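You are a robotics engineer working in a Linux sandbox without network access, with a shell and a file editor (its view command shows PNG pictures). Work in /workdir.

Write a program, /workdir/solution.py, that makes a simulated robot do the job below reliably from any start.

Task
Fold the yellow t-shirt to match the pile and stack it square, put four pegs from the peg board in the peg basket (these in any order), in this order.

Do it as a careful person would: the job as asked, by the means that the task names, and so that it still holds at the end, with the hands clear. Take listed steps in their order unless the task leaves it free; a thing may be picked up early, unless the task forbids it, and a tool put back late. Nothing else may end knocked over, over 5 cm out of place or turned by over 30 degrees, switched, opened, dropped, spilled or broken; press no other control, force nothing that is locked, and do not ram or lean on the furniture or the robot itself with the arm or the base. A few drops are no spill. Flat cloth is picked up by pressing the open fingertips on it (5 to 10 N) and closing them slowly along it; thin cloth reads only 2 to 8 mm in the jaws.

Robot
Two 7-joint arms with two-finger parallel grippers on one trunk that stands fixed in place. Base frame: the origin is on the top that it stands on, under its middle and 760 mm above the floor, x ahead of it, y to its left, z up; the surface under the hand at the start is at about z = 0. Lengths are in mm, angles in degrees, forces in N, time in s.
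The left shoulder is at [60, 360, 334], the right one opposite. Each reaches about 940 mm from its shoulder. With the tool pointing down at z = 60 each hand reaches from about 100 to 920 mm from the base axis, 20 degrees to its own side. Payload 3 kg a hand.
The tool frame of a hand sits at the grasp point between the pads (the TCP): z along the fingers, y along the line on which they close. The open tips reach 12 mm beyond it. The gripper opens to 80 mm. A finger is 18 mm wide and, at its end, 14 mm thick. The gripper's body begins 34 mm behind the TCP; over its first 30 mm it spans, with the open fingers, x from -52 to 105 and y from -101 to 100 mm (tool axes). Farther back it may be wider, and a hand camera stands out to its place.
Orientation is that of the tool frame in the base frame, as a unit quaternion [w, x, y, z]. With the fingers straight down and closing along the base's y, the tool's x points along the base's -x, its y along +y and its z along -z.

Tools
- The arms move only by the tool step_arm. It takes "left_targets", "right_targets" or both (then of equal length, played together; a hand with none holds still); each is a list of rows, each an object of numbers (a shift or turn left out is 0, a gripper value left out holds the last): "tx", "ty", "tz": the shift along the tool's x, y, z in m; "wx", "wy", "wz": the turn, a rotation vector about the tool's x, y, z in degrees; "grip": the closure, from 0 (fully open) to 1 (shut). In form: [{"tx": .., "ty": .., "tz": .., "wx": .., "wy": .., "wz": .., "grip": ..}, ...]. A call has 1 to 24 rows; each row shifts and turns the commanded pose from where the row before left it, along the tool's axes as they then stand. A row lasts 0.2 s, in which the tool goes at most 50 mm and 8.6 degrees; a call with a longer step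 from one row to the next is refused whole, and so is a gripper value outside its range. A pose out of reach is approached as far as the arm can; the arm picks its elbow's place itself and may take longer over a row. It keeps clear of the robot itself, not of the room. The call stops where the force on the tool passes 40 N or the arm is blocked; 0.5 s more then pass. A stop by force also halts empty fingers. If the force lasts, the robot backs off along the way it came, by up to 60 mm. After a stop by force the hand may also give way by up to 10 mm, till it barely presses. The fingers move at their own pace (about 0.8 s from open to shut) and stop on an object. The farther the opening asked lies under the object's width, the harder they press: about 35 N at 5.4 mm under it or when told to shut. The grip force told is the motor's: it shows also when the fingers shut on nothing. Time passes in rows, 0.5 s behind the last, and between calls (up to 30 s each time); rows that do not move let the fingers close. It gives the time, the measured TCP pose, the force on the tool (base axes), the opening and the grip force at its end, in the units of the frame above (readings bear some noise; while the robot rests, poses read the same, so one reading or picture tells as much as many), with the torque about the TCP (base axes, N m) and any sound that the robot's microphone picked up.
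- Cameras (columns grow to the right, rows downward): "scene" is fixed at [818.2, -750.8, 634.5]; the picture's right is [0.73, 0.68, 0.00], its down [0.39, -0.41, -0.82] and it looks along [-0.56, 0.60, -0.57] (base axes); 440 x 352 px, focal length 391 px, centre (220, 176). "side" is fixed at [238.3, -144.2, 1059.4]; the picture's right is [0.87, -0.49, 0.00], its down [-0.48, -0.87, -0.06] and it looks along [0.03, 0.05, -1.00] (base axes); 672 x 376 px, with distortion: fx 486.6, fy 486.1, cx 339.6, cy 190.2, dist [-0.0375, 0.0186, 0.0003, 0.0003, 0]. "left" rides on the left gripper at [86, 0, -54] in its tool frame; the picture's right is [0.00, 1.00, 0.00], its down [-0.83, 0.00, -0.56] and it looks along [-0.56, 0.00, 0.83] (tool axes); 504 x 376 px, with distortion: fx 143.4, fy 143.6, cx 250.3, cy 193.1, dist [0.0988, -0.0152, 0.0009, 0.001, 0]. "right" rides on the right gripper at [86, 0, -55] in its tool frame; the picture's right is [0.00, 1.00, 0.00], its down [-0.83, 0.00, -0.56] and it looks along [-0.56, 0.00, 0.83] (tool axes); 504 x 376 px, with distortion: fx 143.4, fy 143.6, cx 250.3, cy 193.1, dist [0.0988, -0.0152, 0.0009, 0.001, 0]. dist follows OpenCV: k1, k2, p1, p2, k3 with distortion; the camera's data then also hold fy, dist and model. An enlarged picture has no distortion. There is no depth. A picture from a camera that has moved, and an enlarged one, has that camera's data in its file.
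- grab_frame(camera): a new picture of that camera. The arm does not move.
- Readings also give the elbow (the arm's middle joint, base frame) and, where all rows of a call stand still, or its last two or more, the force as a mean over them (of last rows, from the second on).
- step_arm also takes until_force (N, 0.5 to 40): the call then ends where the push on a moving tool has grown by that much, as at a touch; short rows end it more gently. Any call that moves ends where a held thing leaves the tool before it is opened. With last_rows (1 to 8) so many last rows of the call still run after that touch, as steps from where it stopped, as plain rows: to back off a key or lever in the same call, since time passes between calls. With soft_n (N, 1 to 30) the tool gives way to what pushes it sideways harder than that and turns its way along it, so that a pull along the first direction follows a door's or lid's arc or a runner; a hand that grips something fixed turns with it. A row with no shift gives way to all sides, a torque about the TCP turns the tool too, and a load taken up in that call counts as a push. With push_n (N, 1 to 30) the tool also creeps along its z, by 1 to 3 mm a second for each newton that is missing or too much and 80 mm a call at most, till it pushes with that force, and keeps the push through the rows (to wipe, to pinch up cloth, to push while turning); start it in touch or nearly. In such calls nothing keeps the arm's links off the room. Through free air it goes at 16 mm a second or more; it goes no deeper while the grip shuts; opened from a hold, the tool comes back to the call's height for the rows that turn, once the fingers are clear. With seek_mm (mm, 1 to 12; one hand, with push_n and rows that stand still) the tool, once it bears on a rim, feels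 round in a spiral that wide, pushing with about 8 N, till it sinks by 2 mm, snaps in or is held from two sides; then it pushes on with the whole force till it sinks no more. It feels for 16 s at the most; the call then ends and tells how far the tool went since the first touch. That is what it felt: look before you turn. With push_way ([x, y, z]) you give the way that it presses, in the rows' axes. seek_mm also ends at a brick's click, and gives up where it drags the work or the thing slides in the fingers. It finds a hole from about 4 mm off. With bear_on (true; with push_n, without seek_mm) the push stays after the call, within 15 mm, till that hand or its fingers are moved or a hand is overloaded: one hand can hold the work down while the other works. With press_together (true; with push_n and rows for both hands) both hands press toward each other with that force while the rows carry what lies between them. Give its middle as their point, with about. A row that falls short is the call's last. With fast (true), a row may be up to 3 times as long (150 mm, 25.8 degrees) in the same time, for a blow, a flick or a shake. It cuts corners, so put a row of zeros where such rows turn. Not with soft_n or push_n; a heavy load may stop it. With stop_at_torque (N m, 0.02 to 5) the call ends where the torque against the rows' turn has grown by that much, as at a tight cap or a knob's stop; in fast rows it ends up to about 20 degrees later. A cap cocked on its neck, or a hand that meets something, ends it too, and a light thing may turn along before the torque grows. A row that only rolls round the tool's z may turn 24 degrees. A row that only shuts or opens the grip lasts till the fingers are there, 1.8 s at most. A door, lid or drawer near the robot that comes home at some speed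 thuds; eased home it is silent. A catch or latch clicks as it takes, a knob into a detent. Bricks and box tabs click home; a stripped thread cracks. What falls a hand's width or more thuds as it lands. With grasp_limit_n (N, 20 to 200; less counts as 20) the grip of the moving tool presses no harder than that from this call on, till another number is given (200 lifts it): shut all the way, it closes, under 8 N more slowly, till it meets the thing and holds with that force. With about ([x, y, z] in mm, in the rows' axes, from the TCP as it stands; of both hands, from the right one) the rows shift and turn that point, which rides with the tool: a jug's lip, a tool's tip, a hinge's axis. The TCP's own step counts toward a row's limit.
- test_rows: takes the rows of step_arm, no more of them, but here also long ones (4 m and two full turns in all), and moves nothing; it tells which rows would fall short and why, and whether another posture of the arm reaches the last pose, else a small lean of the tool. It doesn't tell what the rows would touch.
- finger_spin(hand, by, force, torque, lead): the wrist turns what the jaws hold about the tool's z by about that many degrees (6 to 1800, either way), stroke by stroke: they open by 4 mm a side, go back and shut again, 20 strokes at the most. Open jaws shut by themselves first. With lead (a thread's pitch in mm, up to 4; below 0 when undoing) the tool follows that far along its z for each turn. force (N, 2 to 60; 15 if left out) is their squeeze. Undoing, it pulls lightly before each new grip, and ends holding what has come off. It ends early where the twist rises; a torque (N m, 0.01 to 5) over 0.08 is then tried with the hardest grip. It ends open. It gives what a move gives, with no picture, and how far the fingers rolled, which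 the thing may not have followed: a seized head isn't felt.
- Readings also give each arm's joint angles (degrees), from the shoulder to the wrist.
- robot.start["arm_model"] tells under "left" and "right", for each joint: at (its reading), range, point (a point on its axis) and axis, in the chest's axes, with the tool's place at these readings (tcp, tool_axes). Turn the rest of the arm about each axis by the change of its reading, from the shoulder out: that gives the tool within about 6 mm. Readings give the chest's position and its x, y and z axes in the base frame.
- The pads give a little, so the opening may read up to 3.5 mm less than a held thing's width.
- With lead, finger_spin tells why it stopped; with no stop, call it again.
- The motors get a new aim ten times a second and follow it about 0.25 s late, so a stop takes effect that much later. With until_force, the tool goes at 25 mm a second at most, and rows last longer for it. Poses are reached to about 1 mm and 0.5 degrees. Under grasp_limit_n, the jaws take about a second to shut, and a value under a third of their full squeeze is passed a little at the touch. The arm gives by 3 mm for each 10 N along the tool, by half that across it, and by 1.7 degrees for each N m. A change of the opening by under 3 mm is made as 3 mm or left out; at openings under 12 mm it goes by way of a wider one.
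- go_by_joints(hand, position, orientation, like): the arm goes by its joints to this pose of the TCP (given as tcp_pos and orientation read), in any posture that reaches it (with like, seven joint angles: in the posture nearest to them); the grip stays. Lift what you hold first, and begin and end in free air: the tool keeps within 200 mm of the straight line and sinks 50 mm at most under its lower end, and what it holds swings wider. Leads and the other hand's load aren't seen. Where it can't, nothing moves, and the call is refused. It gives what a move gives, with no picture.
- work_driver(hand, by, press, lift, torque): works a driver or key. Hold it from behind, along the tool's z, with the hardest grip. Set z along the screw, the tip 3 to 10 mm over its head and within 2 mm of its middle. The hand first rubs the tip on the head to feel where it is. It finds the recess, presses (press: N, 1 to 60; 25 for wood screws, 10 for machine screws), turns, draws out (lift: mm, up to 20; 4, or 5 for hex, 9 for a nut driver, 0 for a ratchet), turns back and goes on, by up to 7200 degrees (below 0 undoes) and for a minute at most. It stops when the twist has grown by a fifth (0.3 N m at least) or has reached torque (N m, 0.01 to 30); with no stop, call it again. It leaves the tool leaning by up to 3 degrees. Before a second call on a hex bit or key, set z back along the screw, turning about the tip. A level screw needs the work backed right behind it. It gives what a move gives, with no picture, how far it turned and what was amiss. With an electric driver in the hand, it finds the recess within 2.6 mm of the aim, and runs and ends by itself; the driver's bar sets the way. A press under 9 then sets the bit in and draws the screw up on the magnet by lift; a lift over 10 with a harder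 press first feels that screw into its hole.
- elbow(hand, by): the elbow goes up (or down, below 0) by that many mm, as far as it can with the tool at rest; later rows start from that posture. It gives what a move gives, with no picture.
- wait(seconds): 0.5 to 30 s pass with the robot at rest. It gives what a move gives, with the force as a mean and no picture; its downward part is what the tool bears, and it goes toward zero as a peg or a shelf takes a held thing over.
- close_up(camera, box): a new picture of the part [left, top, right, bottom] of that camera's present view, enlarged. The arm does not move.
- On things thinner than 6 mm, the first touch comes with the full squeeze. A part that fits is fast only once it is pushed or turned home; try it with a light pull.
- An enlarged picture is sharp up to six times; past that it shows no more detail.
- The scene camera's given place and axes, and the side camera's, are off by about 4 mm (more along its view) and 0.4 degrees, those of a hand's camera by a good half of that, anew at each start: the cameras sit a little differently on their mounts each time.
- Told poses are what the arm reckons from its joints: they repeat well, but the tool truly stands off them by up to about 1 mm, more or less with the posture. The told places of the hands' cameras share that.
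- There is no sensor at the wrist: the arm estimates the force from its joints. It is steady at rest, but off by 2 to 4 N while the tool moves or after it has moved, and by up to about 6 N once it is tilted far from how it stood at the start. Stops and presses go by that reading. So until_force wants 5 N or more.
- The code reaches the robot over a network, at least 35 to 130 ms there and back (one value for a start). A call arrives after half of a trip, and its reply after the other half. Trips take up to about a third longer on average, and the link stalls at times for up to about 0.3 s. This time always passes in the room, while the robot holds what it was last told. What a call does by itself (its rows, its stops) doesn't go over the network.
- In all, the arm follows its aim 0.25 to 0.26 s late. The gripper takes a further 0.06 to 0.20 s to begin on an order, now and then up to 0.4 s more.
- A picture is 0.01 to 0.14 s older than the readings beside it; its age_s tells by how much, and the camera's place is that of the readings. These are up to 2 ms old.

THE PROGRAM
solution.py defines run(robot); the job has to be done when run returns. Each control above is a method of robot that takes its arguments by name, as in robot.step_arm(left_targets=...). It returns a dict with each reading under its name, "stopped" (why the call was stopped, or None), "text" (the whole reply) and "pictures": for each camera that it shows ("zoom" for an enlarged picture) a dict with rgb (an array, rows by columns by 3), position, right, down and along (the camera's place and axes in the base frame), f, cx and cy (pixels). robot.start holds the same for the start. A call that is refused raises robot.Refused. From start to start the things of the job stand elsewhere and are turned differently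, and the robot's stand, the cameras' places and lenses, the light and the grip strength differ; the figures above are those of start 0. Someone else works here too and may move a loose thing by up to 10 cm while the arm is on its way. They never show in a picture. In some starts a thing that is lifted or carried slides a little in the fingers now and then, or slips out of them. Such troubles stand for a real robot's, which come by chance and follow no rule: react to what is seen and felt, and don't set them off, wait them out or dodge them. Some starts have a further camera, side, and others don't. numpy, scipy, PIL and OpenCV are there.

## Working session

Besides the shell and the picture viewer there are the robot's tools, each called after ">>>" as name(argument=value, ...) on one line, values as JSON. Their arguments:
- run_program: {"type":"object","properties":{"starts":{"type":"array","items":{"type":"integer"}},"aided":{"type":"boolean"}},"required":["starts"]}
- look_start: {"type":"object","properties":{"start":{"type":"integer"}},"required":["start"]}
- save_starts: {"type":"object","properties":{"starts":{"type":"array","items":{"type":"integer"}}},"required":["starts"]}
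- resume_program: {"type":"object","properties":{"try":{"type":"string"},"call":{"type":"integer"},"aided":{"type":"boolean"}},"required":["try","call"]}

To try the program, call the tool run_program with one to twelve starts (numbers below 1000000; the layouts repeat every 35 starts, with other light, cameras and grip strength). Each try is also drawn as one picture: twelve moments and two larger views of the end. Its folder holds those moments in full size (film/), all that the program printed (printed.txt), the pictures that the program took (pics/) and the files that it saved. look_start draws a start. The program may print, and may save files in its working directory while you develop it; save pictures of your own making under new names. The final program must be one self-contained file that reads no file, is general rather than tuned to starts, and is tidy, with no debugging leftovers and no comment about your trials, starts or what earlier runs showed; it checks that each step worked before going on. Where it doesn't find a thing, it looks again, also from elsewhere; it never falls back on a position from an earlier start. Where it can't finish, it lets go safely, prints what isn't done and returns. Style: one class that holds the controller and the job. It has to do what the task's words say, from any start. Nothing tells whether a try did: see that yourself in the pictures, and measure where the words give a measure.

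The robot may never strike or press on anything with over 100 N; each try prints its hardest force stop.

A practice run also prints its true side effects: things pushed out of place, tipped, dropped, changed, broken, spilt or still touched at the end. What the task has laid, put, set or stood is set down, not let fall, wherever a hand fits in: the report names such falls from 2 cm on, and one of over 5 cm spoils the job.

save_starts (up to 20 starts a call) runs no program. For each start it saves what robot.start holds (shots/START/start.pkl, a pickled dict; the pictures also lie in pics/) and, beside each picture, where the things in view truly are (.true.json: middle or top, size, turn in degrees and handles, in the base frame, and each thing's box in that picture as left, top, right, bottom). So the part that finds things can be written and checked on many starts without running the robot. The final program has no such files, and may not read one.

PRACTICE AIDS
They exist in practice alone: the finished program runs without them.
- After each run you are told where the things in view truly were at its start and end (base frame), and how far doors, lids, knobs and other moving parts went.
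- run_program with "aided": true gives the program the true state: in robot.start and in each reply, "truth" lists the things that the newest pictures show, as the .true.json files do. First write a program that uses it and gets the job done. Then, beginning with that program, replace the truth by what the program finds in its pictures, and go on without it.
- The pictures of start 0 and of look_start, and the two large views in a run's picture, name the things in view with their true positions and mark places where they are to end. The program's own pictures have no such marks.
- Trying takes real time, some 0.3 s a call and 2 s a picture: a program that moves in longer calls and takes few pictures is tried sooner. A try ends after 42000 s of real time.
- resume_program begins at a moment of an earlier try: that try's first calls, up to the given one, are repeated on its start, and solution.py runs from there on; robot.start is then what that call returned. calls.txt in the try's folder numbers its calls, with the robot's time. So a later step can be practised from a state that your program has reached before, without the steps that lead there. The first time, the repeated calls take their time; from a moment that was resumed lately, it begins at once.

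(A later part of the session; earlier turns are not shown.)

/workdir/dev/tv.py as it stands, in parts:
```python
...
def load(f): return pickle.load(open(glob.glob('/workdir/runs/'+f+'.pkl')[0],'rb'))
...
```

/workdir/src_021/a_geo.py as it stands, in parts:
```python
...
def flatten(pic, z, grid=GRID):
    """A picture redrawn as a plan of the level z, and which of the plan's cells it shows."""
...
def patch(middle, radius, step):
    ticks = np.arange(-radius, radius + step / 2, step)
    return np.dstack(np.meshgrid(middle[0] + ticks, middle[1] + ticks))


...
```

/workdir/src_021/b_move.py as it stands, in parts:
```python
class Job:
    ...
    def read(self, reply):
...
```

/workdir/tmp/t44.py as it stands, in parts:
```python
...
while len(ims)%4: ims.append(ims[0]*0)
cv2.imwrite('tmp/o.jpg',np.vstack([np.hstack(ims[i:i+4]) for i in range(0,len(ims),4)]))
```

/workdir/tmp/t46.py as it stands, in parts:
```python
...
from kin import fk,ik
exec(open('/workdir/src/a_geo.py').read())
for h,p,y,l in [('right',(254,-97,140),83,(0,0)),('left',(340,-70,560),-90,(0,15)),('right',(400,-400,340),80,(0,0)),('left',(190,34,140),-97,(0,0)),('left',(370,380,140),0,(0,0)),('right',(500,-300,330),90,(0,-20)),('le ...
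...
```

```bash
cd /workdir; sed -n 1,400p runs/021_start5/calls.txt | grep -n -E "10[2-8]\.[0-9]" | cut -c1-400; sed -n 55,70p runs/021_start5/log.txt | cut -c1-220; grep -E "^10[1-8]" runs/021_start5/joints.txt
```

```text
45:45 102.4 s step_arm
46:46 105.2 s step_arm
47:47 106.8 s step_arm
48:48 108.0 s step_arm
[1479| 89.9] stretch {'until_force': 5} 1 L 596 71 482 (-0 0 1) F 1 -1 -1 w3.1 g27 j9/15 R 546 -217 483 (-1 1 -0) F 1 0 -1 w2.2 g28 j-11/29
[1553| 94.5] carry 20 L 242 136 26 (-1 -2 0) F 1 1 -1 w3.1 g27 j13/1 R 187 -154 29 (4 0 -3) F 0 2 -0 w2.2 g27 j12/40
[1571| 95.7] put_down 1 L 243 136 26 (-1 0 0) F 1 1 -1 w30.0 g0 j13/1 R 186 -154 29 (0 -0 0) F 0 1 0 w30.0 g0 j12/40
[1587| 98.7] clear 8 L 337 -81 560 (3 -2 -0) F -0 1 2 w40.1 g0 j7/38 R 401 -400 340 (-1 -0 0) F 1 0 -1 w40.1 g0 j-38/8
    pair [162.0, -160.0] [220.0, 150.0] unlike 0.08 23.8 None
    look ['lay', 'sleeves'] red 3088.0 leaf 104.0 hem {'corners': [[162.0, -160.0], [220.0, 150.0]], 'way': -10.6, 'hung': False}
    whole 315.4 326.0 322.0
    smooth [7.7, 15.4, 25.4]
    pattern {'hem': [189.4, -2.5], 'way': -12.8, 'length': 429.8, 'width': 324.0, 'skew': -12, 'misfit': 2.4}
    keep 06_hem [[224.0, 151.0, 9.0], [172.0, -158.0, 13.0], [521.0, -242.0, 1.0], [561.0, 147.0, 12.0]] [613.0, -94.0, 2.0] 0.95 23.0
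[1592|101.1] pinch 6 L 309 138 141 (-1 1 -1) F 1 2 -1 w30.0 g0 j-12/29 R 254 -152 140 (-1 -1 -0) F 2 -0 -0 w30.0 g0 j-21/59
[1595|102.4] pinch 3 L 228 139 72 (-0 -0 0) F 1 1 -0 w30.0 g0 j-1/37 R 174 -151 72 (-1 -1 -0) F 1 1 0 w30.0 g0 j-6/72
[1609|105.2] feel {'until_force': 5} 11 L 229 139 21 (-1 -0 1) F 1 0 -0 w30.0 g0 j13/9 R 174 -153 22 (0 0 0) F 1 0 -1 w30.0 g0 j16/43
[1627|106.8] pinch {'push_n': 7} 5 L 228 139 16 (1 0 5) F 1 1 2 w9.8 g0 j15/5 R 171 -154 15 (3 2 6) F -0 1 1 w6.7 g0 j18/40
       stopped in row 5 (right hand): the force on the tool passed its limit at 127 N (the readings are from after the stop); the commanded pose is now the measured one []
    TROUBLE stopped in row 5 (right hand): the force on the tool passed its limit at 127 N (the readings are from after the stop); the commanded pose is now the measured one blaming>pinch>play
101.1 [14.8, -12.8, 29.9, 164.0, 10.2, 33.5, -13.6] [-10.2, -21.1, 59.2, 161.6, 29.5, 55.0, -5.6]
102.4 [16.6, -1.9, 37.4, 170.2, 4.1, 22.0, 1.5] [-10.5, -6.5, 72.0, 169.1, 29.1, 37.5, 6.1]
105.2 [32.0, 13.9, 9.7, 168.2, -36.7, 5.1, 29.9] [2.0, 16.7, 43.9, 169.5, -14.4, 19.1, 34.1]
106.8 [35.3, 15.5, 5.9, 167.7, -39.4, 3.2, 31.9] [5.2, 18.1, 40.1, 169.5, -16.6, 17.4, 35.6]
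108.0 [35.5, 15.4, 5.9, 167.7, -39.4, 3.6, 32.1] [5.3, 18.2, 39.9, 169.5, -16.7, 17.3, 35.6]
```

```bash
cd /workdir; python3 - <<'E'
import pickle,numpy as np
R=pickle.load(open('tmp/t47.pkl','rb'))
for lo,hi in ((-50,-12),(-12,-3),(-3,3),(3,7),(7,9),(9,15),(15,20),(20,50)):
    T=[e for e in R if lo<=e['pitch']<hi]; print(lo,hi,len(T),sum(e['F']>0 for e in T), 'recent',len([e for e in T if e['run'][:3]>='020']))
E
awk '/RESULT2 82/{f=1} f' runs/021_start31/log.txt | grep -v -E "keep|^ +stopped in row.*changed|basket \[" | cut -c1-190 | sed -n '55,135p'
```

```text
-50 -12 5 0 recent 1
-12 -3 35 0 recent 6
-3 3 1415 0 recent 261
3 7 23 2 recent 6
7 9 465 7 recent 95
9 15 88 2 recent 18
15 20 28 2 recent 6
20 50 16 6 recent 3
[3460|324.1] feel {'until_force': 5} 13 L 274 -294 22 (1 0 -8) F -2 0 2 w33.9 g0 j51/16
[3462|324.9] feel 1 L 274 -293 25 (-0 -0 0) F -1 -1 0 w33.9 g0 j50/16
[3464|326.1] feel {'until_force': 5} 5 L 275 -294 22 (0 1 -8) F -1 -0 2 w33.9 g0 j51/16
[3466|326.9] feel 1 L 274 -294 23 (1 0 -0) F -1 -1 1 w33.9 g0 j51/16
[3468|328.1] take_peg 1 L 274 -294 23 (-0 0 0) F -1 -1 1 w15.7 g37 j51/16
[3470|329.1] take_peg 2 L 275 -293 73 (-0 -1 1) F -2 -1 0 w15.7 g38 j45/17
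[3477|331.6] set_down 9 L 398 -40 40 (2 0 -0) F -1 -1 1 w15.7 g37 j28/15
[3482|333.3] feel {'until_force': 5} 9 L 399 -40 28 (1 0 -16) F -0 -0 3 w15.7 g37 j30/14
[3484|334.1] feel 1 L 399 -40 31 (0 -1 -0) F 1 0 1 w15.7 g37 j30/14
[3487|335.3] feel {'until_force': 5} 7 L 399 -40 28 (1 -0 -16) F -1 0 2 w15.7 g37 j30/14
[3489|336.1] feel 1 L 399 -40 29 (0 0 -0) F -1 0 1 w15.7 g37 j30/14
    set down [399.0, -39.7, 29.3]
[3491|337.1] set_down 1 L 399 -40 29 (0 0 0) F -0 0 1 w25.5 g0 j30/14
[3492|338.1] set_down 2 L 400 -40 89 (-1 0 0) F -2 -1 -0 w25.5 g0 j22/19
    plan 0.17 right [400.0, -40.0] 85.0 [0.0, 0.0] 34.0 True
[3497|341.2] clear 9 L 398 399 342 (2 1 -2) F -1 -2 0 w39.5 g0 j-38/-7 R 400 -39 135 (-0 -1 0) F 0 -2 -2 w33.6 g0 j7/18
    close [[0.75, [400.0, -41.0], 88], [0.20999999344348907, [377.0, -75.0], 82]] [[396.0, -38.0, 8.0], 87.0]
    plan 0.07 right [400.0, -41.0] 88.0 [0.0, 0.0] 34.0 True
[3504|344.7] take_peg 1 R 401 -42 135 (-1 1 0) F -1 -1 -1 w33.6 g0 j7/19
[3506|346.1] take_peg 4 R 400 -41 44 (-0 -0 -0) F 0 -1 -1 w33.6 g0 j22/12
[3510|348.5] feel {'until_force': 5} 13 R 400 -41 28 (-0 -0 -14) F -0 -1 -0 w33.6 g0 j25/10
[3511|349.3] feel 1 R 400 -41 31 (0 0 0) F 0 -2 -2 w33.6 g0 j24/11
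[3513|350.6] feel {'until_force': 5} 8 R 400 -41 28 (-0 -0 -14) F 0 -2 -0 w33.6 g0 j25/10
[3514|351.4] feel 1 R 400 -41 29 (-0 0 0) F 0 -2 -2 w33.6 g0 j24/10
[3516|352.6] take_peg 1 R 400 -41 29 (-0 -0 -0) F 0 -1 -1 w0.0 g29 j24/11
    TROUBLE the peg is not in the jaws basket_pegs>take_peg
[3518|353.8] drop_peg 1 R 400 -41 29 (0 0 0) F 0 -1 -1 w26.0 g0 j24/11
[3520|355.8] clear 7 L 400 400 340 (0 -0 -0) F -2 -1 1 w39.5 g0 j-38/-7 R 459 -271 331 (-1 0 -1) F -0 -2 -0 w33.9 g0 j-20/11
    pegs [[0.9100000262260437, [232.1, -287.2], 80]]
    plan 36.7 left [234.6, -273.4] -100.0 [-0.9, -4.9] 34.0 False
[3534|362.1] clear 3 L 400 400 340 (-0 0 0) F -0 -1 0 w39.5 g0 j-38/-7 R 560 -469 480 (-0 -1 -0) F 0 -1 -0 w33.9 g0 j-9/-10
[3538|365.2] clear 9 L 236 -274 135 (-1 0 0) F -2 -1 1 w33.6 g0 j35/28 R 560 -470 480 (0 -0 -0) F -0 -1 -0 w33.9 g0 j-9/-10
    close [[0.7799999713897705, [230.1, -287.2], 80]] [[231.0, -287.0, 18.0], 79.0]
    plan 36.7 left [232.6, -273.4] -100.0 [-0.9, -4.9] 34.0 False
[3545|368.6] take_peg 1 L 232 -272 134 (1 -1 0) F 1 -1 1 w33.6 g0 j34/29
[3547|370.0] take_peg 4 L 232 -274 43 (1 0 1) F -0 -0 3 w33.6 g0 j45/23
[3552|373.0] feel {'until_force': 5} 13 L 232 -274 23 (0 0 -9) F -1 -0 2 w33.6 g0 j47/22
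[3554|373.8] feel 1 L 232 -274 26 (0 0 -0) F -1 1 1 w33.6 g0 j47/22
[3557|375.1] feel {'until_force': 5} 6 L 232 -274 23 (0 1 -9) F -1 -0 2 w33.6 g0 j47/22
[3558|375.9] feel 1 L 233 -274 24 (-0 -0 0) F -1 -1 0 w33.6 g0 j47/22
[3561|377.1] take_peg 1 L 233 -274 24 (0 0 0) F -1 -1 1 w15.4 g37 j47/22
[3564|378.1] take_peg 2 L 232 -273 74 (0 -1 -0) F -2 -2 -0 w15.4 g38 j41/25
[3569|380.6] set_down 9 L 400 -41 40 (0 1 -0) F -1 0 1 w15.4 g37 j30/23
[3573|382.2] feel {'until_force': 5} 9 L 400 -40 30 (-0 0 -18) F -0 -1 3 w15.4 g37 j32/22
[3575|383.0] feel 1 L 400 -40 33 (0 0 -0) F -1 -1 -0 w15.4 g37 j31/22
[3578|384.2] feel {'until_force': 5} 7 L 400 -40 30 (-0 0 -18) F -1 -1 2 w15.4 g37 j32/22
[3580|385.0] feel 1 L 400 -40 31 (0 0 -0) F -1 -1 1 w15.4 g36 j32/22
    set down [400.1, -40.0, 31.0]
[3582|386.2] set_down 1 L 400 -40 31 (0 0 0) F -1 -1 1 w26.3 g0 j32/22
[3584|387.2] set_down 2 L 400 -40 90 (0 -1 1) F -1 -1 1 w26.3 g0 j23/30
    plan 0.33 right [397.6, -53.8] 80.0 [0.0, 0.0] 34.0 True
[3591|391.1] clear 9 L 401 398 341 (-1 2 -1) F -0 -1 0 w40.3 g0 j-37/3 R 397 -54 135 (0 1 0) F -1 -2 -0 w33.9 g0 j5/20
    close [[0.8199999928474426, [401.6, -48.8], 80]] [[397.0, -53.0, 24.0], 79.0]
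    plan 0.33 right [401.6, -48.8] 80.0 [0.0, 0.0] 34.0 True
[3598|393.9] take_peg 1 R 402 -49 134 (-1 0 1) F -0 -3 -0 w33.9 g0 j6/20
[3600|395.5] take_peg 4 R 400 -49 44 (1 0 -0) F 1 -3 -0 w33.9 g0 j21/12
[3605|398.0] feel {'until_force': 5} 13 R 402 -49 29 (-0 1 -15) F 1 -3 -0 w33.9 g0 j24/11
[3606|398.8] feel 1 R 402 -49 32 (0 0 0) F 1 -3 -1 w33.9 g0 j24/11
[3608|400.1] feel {'until_force': 5} 8 R 402 -49 28 (-1 1 -14) F 1 -3 1 w33.9 g0 j24/11
[3610|400.9] feel 1 R 402 -49 29 (0 0 0) F 1 -2 -1 w33.9 g0 j24/11
[3613|402.1] take_peg 1 R 402 -49 29 (0 0 0) F 1 -2 -1 w15.4 g38 j24/11
[3617|403.1] take_peg 2 R 402 -49 80 (0 -0 -1) F 2 -2 -2 w15.4 g37 j16/17
[3625|405.2] put_in_basket 7 R 497 -342 120 (1 1 0) F 0 0 -2 w15.4 g37 j5/9
    recheck [[496.1, -345.2], 96] {'centre': [497.0, -344.0, 25.0], 'size': [150.0, 130.0, 50.0], 'yaw': 95.0, 'tilt': 0, 'foot_top_z': [0.0, 50.0]}
[3630|406.4] set_down 2 R 476 -346 72 (1 -1 0) F 0 -2 1 w15.4 g37 j11/7
[3645|410.8] feel {'until_force': 5} 19 R 477 -348 18 (-1 0 -6) F 1 -2 0 w15.4 g37 j22/3
[3648|411.6] feel 1 R 477 -348 22 (-0 0 -0) F 0 -3 -0 w15.4 g37 j21/3
[3652|412.8] feel {'until_force': 5} 3 R 476 -348 18 (-0 0 -6) F 0 -2 -0 w15.4 g37 j22/3
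[3655|413.6] feel 1 R 476 -348 19 (0 0 0) F -0 -2 -1 w15.4 g37 j22/3
    set down [476.1, -348.0, 19.2]
[3657|414.6] set_down 1 R 476 -348 19 (0 0 0) F -0 -2 -1 w26.3 g0 j22/3
[3658|415.6] set_down 2 R 476 -347 80 (0 -1 -0) F 1 -0 -1 w26.3 g0 j10/9
[3662|417.8] clear 4 L 399 401 340 (1 -1 0) F 0 0 2 w40.3 g0 j-38/3 R 459 -272 330 (-1 0 0) F 1 -1 -0 w34.2 g0 j-22/24
    pegs []
[3674|422.3] clear 2 L 400 400 340 (-0 0 -0) F 1 -0 2 w40.3 g0 j-37/3 R 360 -260 330 (-0 0 -0) F 2 -2 -1 w34.2 g0 j-40/24
    pegs []
[3684|426.3] clear 3 L 400 400 340 (0 0 -0) F 1 -1 2 w40.3 g0 j-37/3 R 390 -60 331 (0 -0 -1) F 0 -1 1 w34.2 g0 j-12/45
    pegs [[0.699999988079071, [402.0, -34.0], 90]]
    plan 0.0 right [402.0, -34.0] 90.0 [0.0, 0.0] 34.0 True
[3696|431.2] clear 3 L 401 400 340 (-1 0 0) F 0 -1 2 w40.3 g0 j-37/3 R 403 -32 136 (-1 -2 -0) F -1 -2 0 w34.2 g0 j10/42
    close [[0.800000011920929, [401.0, -41.0], 87], [0.23000000417232513, [377.0, -73.0], 81]] [[397.0, -38.0, 8.0], 87.0]
```

```bash
cd /workdir; awk '/RESULT2 88/{f=1} f' runs/021_start33/log.txt | grep -v -E "keep|^ +stopped in row.*changed|basket \[" | cut -c1-190 | tail -42; echo; grep -h -B7 "cannot get" runs/021_start{24,25,8,18}/log.txt | grep -v keep | cut -c1-170 | head -60
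```

```text
[4098|478.3] take_peg 1 R 255 -437 26 (-0 0 -0) F 0 0 -0 w15.4 g38 j11/-24
[4101|479.3] take_peg 2 R 254 -437 76 (1 0 0) F 1 -0 1 w15.4 g38 j-3/-32
[4110|482.3] set_down 12 R 401 -41 41 (-1 1 -1) F -0 1 3 w15.3 g38 j24/1
[4116|484.9] feel {'until_force': 5} 10 R 400 -40 18 (0 0 -6) F 0 0 1 w15.3 g38 j27/2
[4118|485.7] feel 1 R 399 -40 20 (1 -0 0) F 1 -1 -1 w15.3 g38 j27/2
[4122|486.8] feel {'until_force': 5} 3 R 400 -40 17 (-0 0 -5) F 2 1 -0 w15.3 g37 j27/2
[4124|487.6] feel 1 R 400 -40 18 (-0 -0 -0) F 2 -0 -1 w15.3 g38 j27/2
    set down [400.4, -40.0, 18.1]
[4125|488.6] set_down 1 R 400 -40 18 (0 -0 0) F 1 -0 -1 w26.3 g0 j27/2
[4127|489.6] set_down 2 R 399 -40 78 (1 0 -0) F 2 -0 0 w26.3 g0 j17/0
    plan 0.33 right [400.0, -40.0] 80.0 [0.0, 0.0] 34.0 True
[4134|493.1] clear 11 L 400 400 340 (-0 -0 -0) F -2 -0 1 w39.6 g0 j-37/-2 R 401 -40 135 (-1 -0 0) F -1 1 1 w34.3 g0 j7/3
    close [] [[402.0, -43.0, 8.0], 125.0]
    TROUBLE the peg is not where it was seen basket_pegs>take_peg
[4143|496.7] clear 6 L 400 400 340 (0 0 0) F -0 -0 2 w39.6 g0 j-38/-2 R 488 -352 330 (3 1 -0) F -3 2 -2 w34.3 g0 j-19/-15
    pegs []
[4153|500.9] clear 2 L 400 399 340 (0 1 0) F -0 -0 2 w39.6 g0 j-37/-2 R 360 -260 328 (0 0 2) F -2 -0 1 w34.3 g0 j-36/-3
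    pegs []
[4163|505.5] clear 3 L 400 401 340 (0 -1 -0) F -1 0 1 w39.6 g0 j-38/-2 R 390 -60 330 (-0 -0 0) F -2 1 1 w34.3 g0 j-8/7
    pegs [[0.6899999976158142, [404.0, -46.0], 125]]
    plan 1.17 right [404.0, -46.0] 125.0 [0.0, 0.0] 34.0 True
[4177|511.0] clear 3 L 400 400 340 (0 0 -0) F -1 1 1 w39.6 g0 j-38/-2 R 405 -45 136 (-1 -1 -1) F -0 -1 1 w34.3 g0 j6/4
    close [[1.1200000047683716, [405.0, -47.0], 125]] [[402.0, -43.0, 8.0], 125.0]
    plan 1.17 right [405.0, -47.0] 125.0 [0.0, 0.0] 34.0 True
[4185|514.2] take_peg 1 R 405 -47 135 (0 0 -0) F 1 2 0 w34.3 g0 j6/4
[4187|515.6] take_peg 4 R 405 -47 43 (-0 -0 1) F -1 -1 3 w34.3 g0 j21/1
[4192|518.8] feel {'until_force': 5} 13 R 405 -47 14 (0 -0 0) F 1 2 2 w34.3 g0 j26/1
[4195|520.0] take_peg 1 R 405 -47 14 (-0 0 -0) F 1 2 1 w15.6 g38 j26/2
[4197|521.0] take_peg 2 R 404 -48 63 (1 1 1) F -1 0 -2 w15.6 g38 j18/3
[4202|522.7] put_in_basket 9 R 472 -253 110 (58 -168 10) F -2 1 0 w0.0 g27 j6/-12
       stopped in row 6 (right hand): the held thing left the tool; the commanded pose is now the measured one []
    TROUBLE stopped in row 6 (right hand): the held thing left the tool; the commanded pose is now the measured one basket_pegs>put_in_basket>go>play
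[4203|523.7] drop_peg 1 R 472 -253 110 (-0 -0 0) F -2 1 0 w26.0 g0 j6/-12
[4206|525.3] clear 5 L 400 400 340 (0 0 -0) F -1 0 0 w39.6 g0 j-38/-2 R 491 -352 330 (-0 0 -0) F -2 -0 1 w34.0 g0 j-18/-14
    pegs []
[4216|529.7] clear 2 L 400 401 340 (-0 -1 0) F -1 0 1 w39.6 g0 j-37/-2 R 360 -261 329 (0 1 1) F 0 0 1 w34.0 g0 j-36/-1
    pegs []
[4229|535.3] clear 3 L 400 400 340 (-0 0 0) F -0 -0 1 w39.6 g0 j-37/-2 R 390 -59 331 (0 -1 -1) F -1 0 2 w34.0 g0 j-8/10
    pegs []
[4242|540.8] clear 5 L 400 400 340 (-0 0 0) F -2 0 1 w39.6 g0 j-37/-2 R 390 -431 329 (0 1 1) F -1 2 1 w34.0 g0 j-40/-18
    pegs []
[4255|546.4] clear 2 L 399 400 340 (1 -0 0) F -1 1 1 w39.6 g0 j-38/-2 R 400 -400 339 (-0 -0 1) F -1 -3 1 w40.0 g0 j-41/-25

    pegs [[0.8600000143051147, [276.5, -346.1], 95], [0.8299999833106995, [214.5, -320.1], 110]]
    plan 30.2 left [276.5, -346.1] -85.0 [0.0, 0.0] 34.0 False
[2536|276.3] clear 3 L 400 400 340 (0 0 0) F 1 -1 -0 w39.6 g0 j-38/8 R 560 -469 479 (0 -1 1) F 0 1 -0 w33.6 g0 j-13/45
[2543|278.9] clear 9 L 284 -310 140 (-7 -37 -5) F -0 2 0 w33.6 g0 j49/42 R 560 -470 480 (0 0 0) F -1 1 -0 w33.6 g0 j-13/45
    refused left [276.5, -346.1, 135.0]
    refused left [276.5, -346.1, 135.0]
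    TROUBLE a hand cannot get to its place basket_pegs>take_peg>clear>travel
--
    pegs [[0.8999999761581421, [276.5, -344.1], 95], [0.8399999737739563, [216.5, -324.1], 110]]
    plan 68.5 left [221.3, -337.2] -205.0 [0.0, 0.0] 61.0 False
[2566|288.0] clear 3 L 400 401 340 (0 -1 -0) F 1 -1 -0 w39.6 g0 j-38/10 R 562 -467 479 (-2 -3 1) F -1 -1 -2 w33.6 g0 j-13/45
[2573|291.1] clear 9 L 236 -271 151 (-15 -66 -16) F -1 -0 0 w60.6 g0 j39/42 R 559 -472 479 (1 2 1) F -1 -1 -1 w33.6 g0 j-13/45
    refused left [221.3, -337.2, 135.0]
    refused left [221.3, -337.2, 135.0]
    TROUBLE a hand cannot get to its place basket_pegs>take_peg>clear>travel
--
    pegs [[0.8299999833106995, [216.5, -326.1], 110]]
    plan 118.5 left [221.3, -339.2] -205.0 [0.0, 0.0] 61.0 False
[2690|334.4] clear 3 L 400 400 340 (-0 0 -0) F 0 -0 1 w39.6 g0 j-38/12 R 558 -469 482 (2 -1 -2) F 1 -1 -1 w33.6 g0 j-9/-3
[2696|337.0] clear 9 L 234 -290 152 (-13 -49 -16) F 1 -0 2 w60.6 g0 j43/43 R 560 -470 481 (-0 0 -1) F 1 -0 1 w33.6 g0 j-9/-3
    refused left [221.3, -339.2, 135.0]
    refused left [221.3, -339.2, 135.0]
    TROUBLE a hand cannot get to its place basket_pegs>take_peg>clear>travel
--
    pegs [[0.8199999928474426, [214.5, -320.1], 110]]
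    plan 170.2 left [219.3, -333.2] -205.0 [-4.5, 2.1] 61.0 False
[2718|346.6] clear 3 L 400 400 340 (-0 -0 -0) F -1 -2 -1 w39.6 g0 j-38/14 R 559 -471 480 (1 1 0) F 1 -0 0 w33.6 g0 j-9/-3
[2724|349.3] clear 9 L 231 -287 144 (-12 -46 -9) F 0 -1 0 w60.6 g0 j46/45 R 560 -469 480 (-0 -1 0) F -0 -1 -1 w33.6 g0 j-9/-2
    refused left [219.3, -333.2, 135.0]
    refused left [219.3, -333.2, 135.0]
    TROUBLE a hand cannot get to its place basket_pegs>take_peg>clear>travel
--
    pegs [[0.8999999761581421, [240.8, -368.5], 145]]
    plan 34.2 left [240.8, -368.5] -215.0 [0.0, 0.0] 34.0 False
[2610|319.6] clear 3 L 400 401 340 (-0 -1 0) F 0 1 0 w39.7 g0 j-38/9 R 558 -472 480 (2 2 0) F -1 -0 -0 w33.6 g0 j-9/-6
[2616|323.7] clear 10 L 250 -326 148 (-9 -42 -13) F -1 1 1 w33.6 g0 j53/49 R 560 -468 480 (0 -2 0) F -1 -2 -0 w33.6 g0 j-9/-6
    refused left [240.8, -368.5, 135.0]
    refused left [240.8, -368.5, 135.0]
    TROUBLE a hand cannot get to its place basket_pegs>take_peg>clear>travel
--
    pegs [[0.7799999713897705, [273.4, -383.3], 80]]
    plan 32.0 left [273.4, -383.3] -100.0 [-0.9, -4.9] 34.0 False
[3366|376.7] clear 3 L 400 400 340 (-0 -0 -0) F -2 -0 2 w40.5 g0 j-43/-28 R 560 -470 480 (0 -0 0) F -0 2 -2 w34.1 g0 j-9/0
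[3372|380.8] clear 10 L 274 -362 142 (-1 -21 -8) F -2 0 1 w34.5 g0 j54/39 R 560 -470 480 (-0 -0 0) F -0 1 -3 w34.1 g0 j-8/0
    refused left [273.4, -383.3, 135.0]
    refused left [273.4, -383.3, 135.0]
    TROUBLE a hand cannot get to its place basket_pegs>take_peg>clear>travel
--
    pair [578.0, -176.0] [588.0, 60.0] unlike 0.27 6.1 None
    pair [578.0, -176.0] [366.0, -104.0] unlike 0.34 nan None
    look ['spread'] red 2180.0 leaf 0.0 hem None
[ 622| 29.6] pinch 11 L 379 -63 140 (2 -36 0) F 1 -2 2 w36.0 g0 j15/14 R 571 -162 139 (1 1 1) F -1 -1 -1 w36.0 g0 j17/3
    refused left [381.3, -99.5, 140.0]
    refused left [381.3, -99.5, 140.0]
    TROUBLE a hand cannot get to its place open_out>shake>spread>hoist>pinch>travel
```

```bash
cd /workdir; grep -c "cannot get to its place basket" runs/01[4-9]_start*/log.txt | grep -v ":0"; ls runs/021_start33/*_pegs.jpg | tail -4; ls runs/021_start31/*_{pegs,close}.jpg | tail -32 | sort | tr '\n' ' '
cat > tmp/t48.py <<'E'
import glob,pickle,numpy as np,sys
exec(open('/workdir/src/a_geo.py').read())
ims=[]
def add(f,c,r,z=10):
    d=pickle.load(open(f,'rb')); g=patch(c,r,r/150); im=np.ascontiguousarray(flatten(d['pic'],z,g)[0].astype(np.uint8)[::-1,:,::-1]); cv2.putText(im,f[9:-4],(4,14),0,.45,(0,255,0)); ims.append(im[:300,:300])
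for f in sorted(glob.glob('runs/021_start33/*_pegs.pkl'))[-4:]: add(f,(430,-220),200)
F=sorted(glob.glob('runs/021_start31/*_close.pkl')); add(F[2],(390,-55),100); add(F[5],(390,-55),100)
F=sorted(glob.glob('runs/021_start31/*_pegs.pkl')); add(F[-2],(390,-100),200); add(F[-1],(390,-100),200)
cv2.imwrite('tmp/o.jpg',np.vstack([np.hstack(ims[i:i+4]) for i in range(0,len(ims),4)]))
E
python3 tmp/t48.py;  awk '/RESULT2 82/{f=1} f' runs/021_start31/log.txt | grep -B8 -A10 "TROUBLE (left" | cut -c1-170
```

```text
runs/014_start25/log.txt:1
runs/014_start28/log.txt:1
runs/014_start9/log.txt:1
runs/015_start3/log.txt:1
runs/016_start25/log.txt:1
runs/017_start5/log.txt:1
runs/021_start33/47_pegs.jpg
runs/021_start33/48_pegs.jpg
runs/021_start33/49_pegs.jpg
runs/021_start33/50_pegs.jpg
runs/021_start31/32_close.jpg runs/021_start31/33_pegs.jpg runs/021_start31/34_close.jpg runs/021_start31/35_close.jpg runs/021_start31/37_pegs.jpg runs/021_start31/38_pegs.jpg runs/021_start31/39_pegs.jpg runs/021_start31/40_close.jpg runs/021_start31/41_pegs.jpg runs/021_start31/42_pegs.jpg runs/021_start31/43_pegs.jpg runs/021_start31/44_close.jpg runs/021_start31/45_pegs.jpg runs/021_start31/46_pegs.jpg runs/021_start31/47_pegs.jpg runs/021_start31/48_close.jpg runs/021_start31/49_pegs.jpg runs/021_start31/50_pegs.jpg runs/021_start31/51_pegs.jpg runs/021_start31/52_close.jpg runs/021_start31/53_pegs.jpg runs/021_start31/54_pegs.jpg runs/021_start31/55_pegs.jpg runs/021_start31/56_close.jpg runs/021_start31/57_pegs.jpg runs/021_start31/58_pegs.jpg runs/021_start31/59_pegs.jpg runs/021_start31/60_close.jpg runs/021_start31/61_pegs.jpg runs/021_start31/62_pegs.jpg runs/021_start31/63_pegs.jpg runs/021_start31/64_pegs.jpg 
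```

View /workdir/tmp/o.jpg

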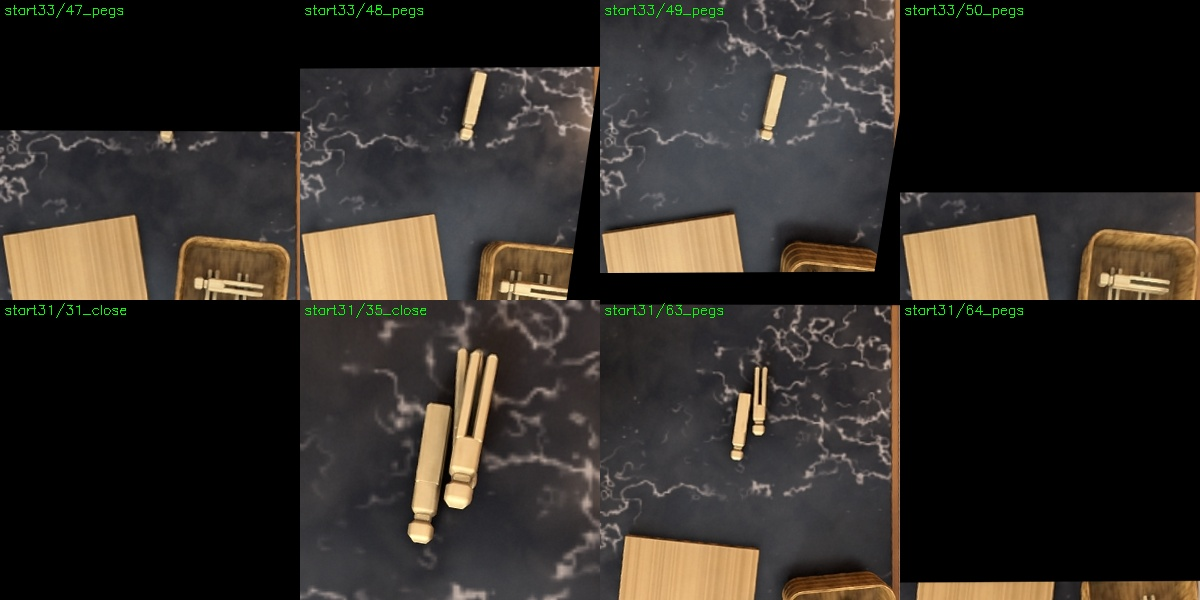

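```bash
cd /workdir; cat > tmp/t49.py <<'E'
import glob,re
for r in sorted(glob.glob('runs/0[12]*_start*')):
    if r[5:8]<'014': continue
    L=open(r+'/log.txt').read().split('\n')
    for i,l in enumerate(L):
        m=re.match(r'    plan (\S+) left \[(\S+), (\S+)\] (\S+) (\[.*\])',l)
        if m and 'keep' not in L[i-1] or m and '_pegs' in L[i-1]:
            N=[]
            for n in L[i+1:i+9]:
                if n.startswith(('    close','    TROUBLE')): N.append(n); break
                N.append(n)
            js=[re.search(r'j(-?\d+/-?\d+)',n)[1] for n in N if re.search(r' L -?\d+ -\d+ ',n)]
            print(r[5:],m[2],m[3],m[4],m[5],'FAIL' if 'TROUBLE' in N[-1] else 'ok','joints' if any('joints left' in n for n in N) else '',js)
E
python3 tmp/t49.py | sort -k3 -n | awk '{print}' | head -70
```

```text
021_start33 257.0 -421.6 -100.0 [-2.6, -14.8] ok  ['55/17']
018_start11 272.5 -420.7 -80.0 [2.6, -14.8] ok  ['58/35']
019_start14 280.9 -418.1 -85.0 [1.3, -14.9] ok  ['58/27']
017_start3 264.9 -417.2 -100.0 [-2.6, -14.8] ok  ['54/13']
014_start3 264.6 -414.0 -95.0 [-1.3, -14.9] ok  ['52/7']
015_start3 266.3 -413.4 -100.0 [-2.6, -14.8] FAIL  ['55/38']
016_start3 266.3 -413.0 -100.0 [-2.6, -14.8] ok  ['52/0']
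017_start5 308.2 -398.6 -85.0 [0.9, -10.0] ok  ['62/41']
021_start1 288.8 -398.5 -90.0 [0.0, -10.0] ok  ['57/31']
018_start1 288.6 -397.7 -90.0 [0.0, -10.0] ok  ['53/2']
021_start5 307.6 -397.5 -85.0 [0.9, -10.0] FAIL  ['59/43']
014_start1 289.3 -396.7 -90.0 [0.0, -10.0] ok  ['58/32']
021_start33 308.6 -393.4 -80.0 [1.7, -9.8] ok  ['52/-6']
017_start28 270.1 -393.3 -110.0 [-1.7, -4.7] ok  ['57/26']
014_start28 270.2 -392.4 -110.0 [-1.7, -4.7] FAIL  ['45/40']
016_start28 270.5 -391.0 -110.0 [-1.7, -4.7] ok  ['55/18']
017_start7 261.0 -389.5 -90.0 [0.0, -5.0] ok  ['59/36']
018_start11 370.6 -388.5 -80.0 [2.6, -14.8] ok  ['60/33']
018_start8 318.9 -387.4 -90.0 [0.0, -10.0] ok  ['52/4']
021_start8 319.4 -387.3 -90.0 [0.0, -10.0] ok  ['52/-3']
021_start2 310.9 -385.4 -125.0 [-5.7, -8.2] ok  ['56/21']
018_start8 274.9 -383.4 -95.0 [-0.4, -5.0] ok  ['53/19']
021_start8 273.4 -383.3 -100.0 [-0.9, -4.9] FAIL  ['54/39']
017_start5 236.9 -382.6 -170.0 [0.0, 0.0] FAIL  ['50/47']
021_start5 240.4 -381.5 -170.0 [0.0, 0.0] FAIL  ['46/47']
018_start10 287.3 -380.7 -5.0 [5.0, -0.4] ok  ['54/6']
021_start10 288.9 -380.0 0.0 [5.0, 0.0] ok  ['55/14']
018_start10 289.3 -378.7 -5.0 [5.0, -0.4] ok  ['55/16']
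017_start21 270.1 -378.0 -15.0 [0.0, 0.0] ok  ['56/27']
017_start12 306.6 -374.3 -80.0 [0.9, -4.9] ok  ['55/27']
014_start15 277.7 -372.0 -100.0 [0.0, 0.0] ok  ['53/0']
015_start15 278.1 -371.8 -100.0 [0.0, 0.0] ok  ['55/27']
016_start25 242.6 -370.4 -215.0 [0.0, 0.0] FAIL  ['48/44']
014_start25 241.1 -370.1 -215.0 [0.0, 0.0] FAIL  ['36/-7']
019_start6 254.1 -368.8 -45.0 [0.0, 0.0] ok  ['54/25']
021_start25 240.8 -368.5 -215.0 [0.0, 0.0] FAIL  ['53/49']
015_start25 239.5 -368.4 -215.0 [0.0, 0.0] ok  ['53/28']
014_start30 270.6 -366.0 -80.0 [0.0, 0.0] ok  ['53/26']
015_start30 270.6 -365.3 -80.0 [0.0, 0.0] ok  ['54/26']
021_start18 318.7 -363.7 -95.0 [0.0, 0.0] ok  ['54/-2']
021_start2 248.1 -363.4 -85.0 [-9.0, -0.8] FAIL  ['49/45']
021_start2 248.1 -363.4 -85.0 [-9.0, -0.8] FAIL  ['51/48']
021_start25 310.8 -362.5 -85.0 [0.0, 0.0] ok  ['58/35']
021_start2 247.6 -361.5 -85.0 [-9.0, -0.8] FAIL  ['51/48']
016_start25 308.6 -358.4 -85.0 [0.0, 0.0] ok  ['54/24']
014_start25 309.1 -358.1 -85.0 [0.0, 0.0] ok  ['51/3']
015_start25 307.5 -356.4 -85.0 [0.0, 0.0] ok  ['52/-18']
014_start3 308.6 -356.0 -75.0 [0.0, 0.0] ok  ['51/-1']
015_start3 308.3 -355.4 -75.0 [0.0, 0.0] ok  ['53/22']
017_start3 308.9 -355.2 -75.0 [0.0, 0.0] ok  ['55/30']
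016_start3 308.3 -355.0 -75.0 [0.0, 0.0] ok  ['51/12']
017_start7 311.0 -349.5 -90.0 [0.0, 0.0] ok  ['54/32']
014_start30 294.6 -348.0 -80.0 [0.0, 0.0] ok  ['51/24']
014_start2 248.0 -347.1 -90.0 [-9.0, 0.0] ok  ['54/37']
021_start24 276.5 -346.1 -85.0 [0.0, 0.0] FAIL  ['49/42']
017_start19 311.4 -345.9 -90.0 [0.0, 0.0] ok  ['54/30']
016_start25 310.6 -344.4 -35.0 [0.0, 0.0] ok  ['52/26']
021_start24 322.5 -342.1 -90.0 [0.0, 0.0] ok  ['55/32']
017_start19 265.4 -341.9 -100.0 [0.0, 0.0] ok  ['50/34']
014_start24 276.0 -341.5 -85.0 [0.0, 0.0] ok  ['52/34']
019_start17 262.7 -340.9 -90.0 [0.0, 0.0] ok  ['47/18']
014_start24 322.0 -339.5 -90.0 [0.0, 0.0] ok  ['52/26']
021_start24 221.3 -339.2 -205.0 [0.0, 0.0] FAIL  ['43/43']
016_start18 253.9 -338.9 -115.0 [-4.2, -9.1] ok  ['50/43']
019_start17 308.7 -338.9 -85.0 [0.0, 0.0] ok  ['48/7']
021_start24 221.3 -337.2 -205.0 [0.0, 0.0] FAIL  ['39/42']
014_start24 220.8 -336.6 -205.0 [0.0, 0.0] ok  ['55/49']
021_start24 219.3 -333.2 -205.0 [-4.5, 2.1] FAIL  ['46/45']
021_start18 257.7 -332.1 -115.0 [0.0, 0.0] ok  ['45/19']
014_start18 258.3 -331.8 -115.0 [0.0, 0.0] ok  ['46/27']
```

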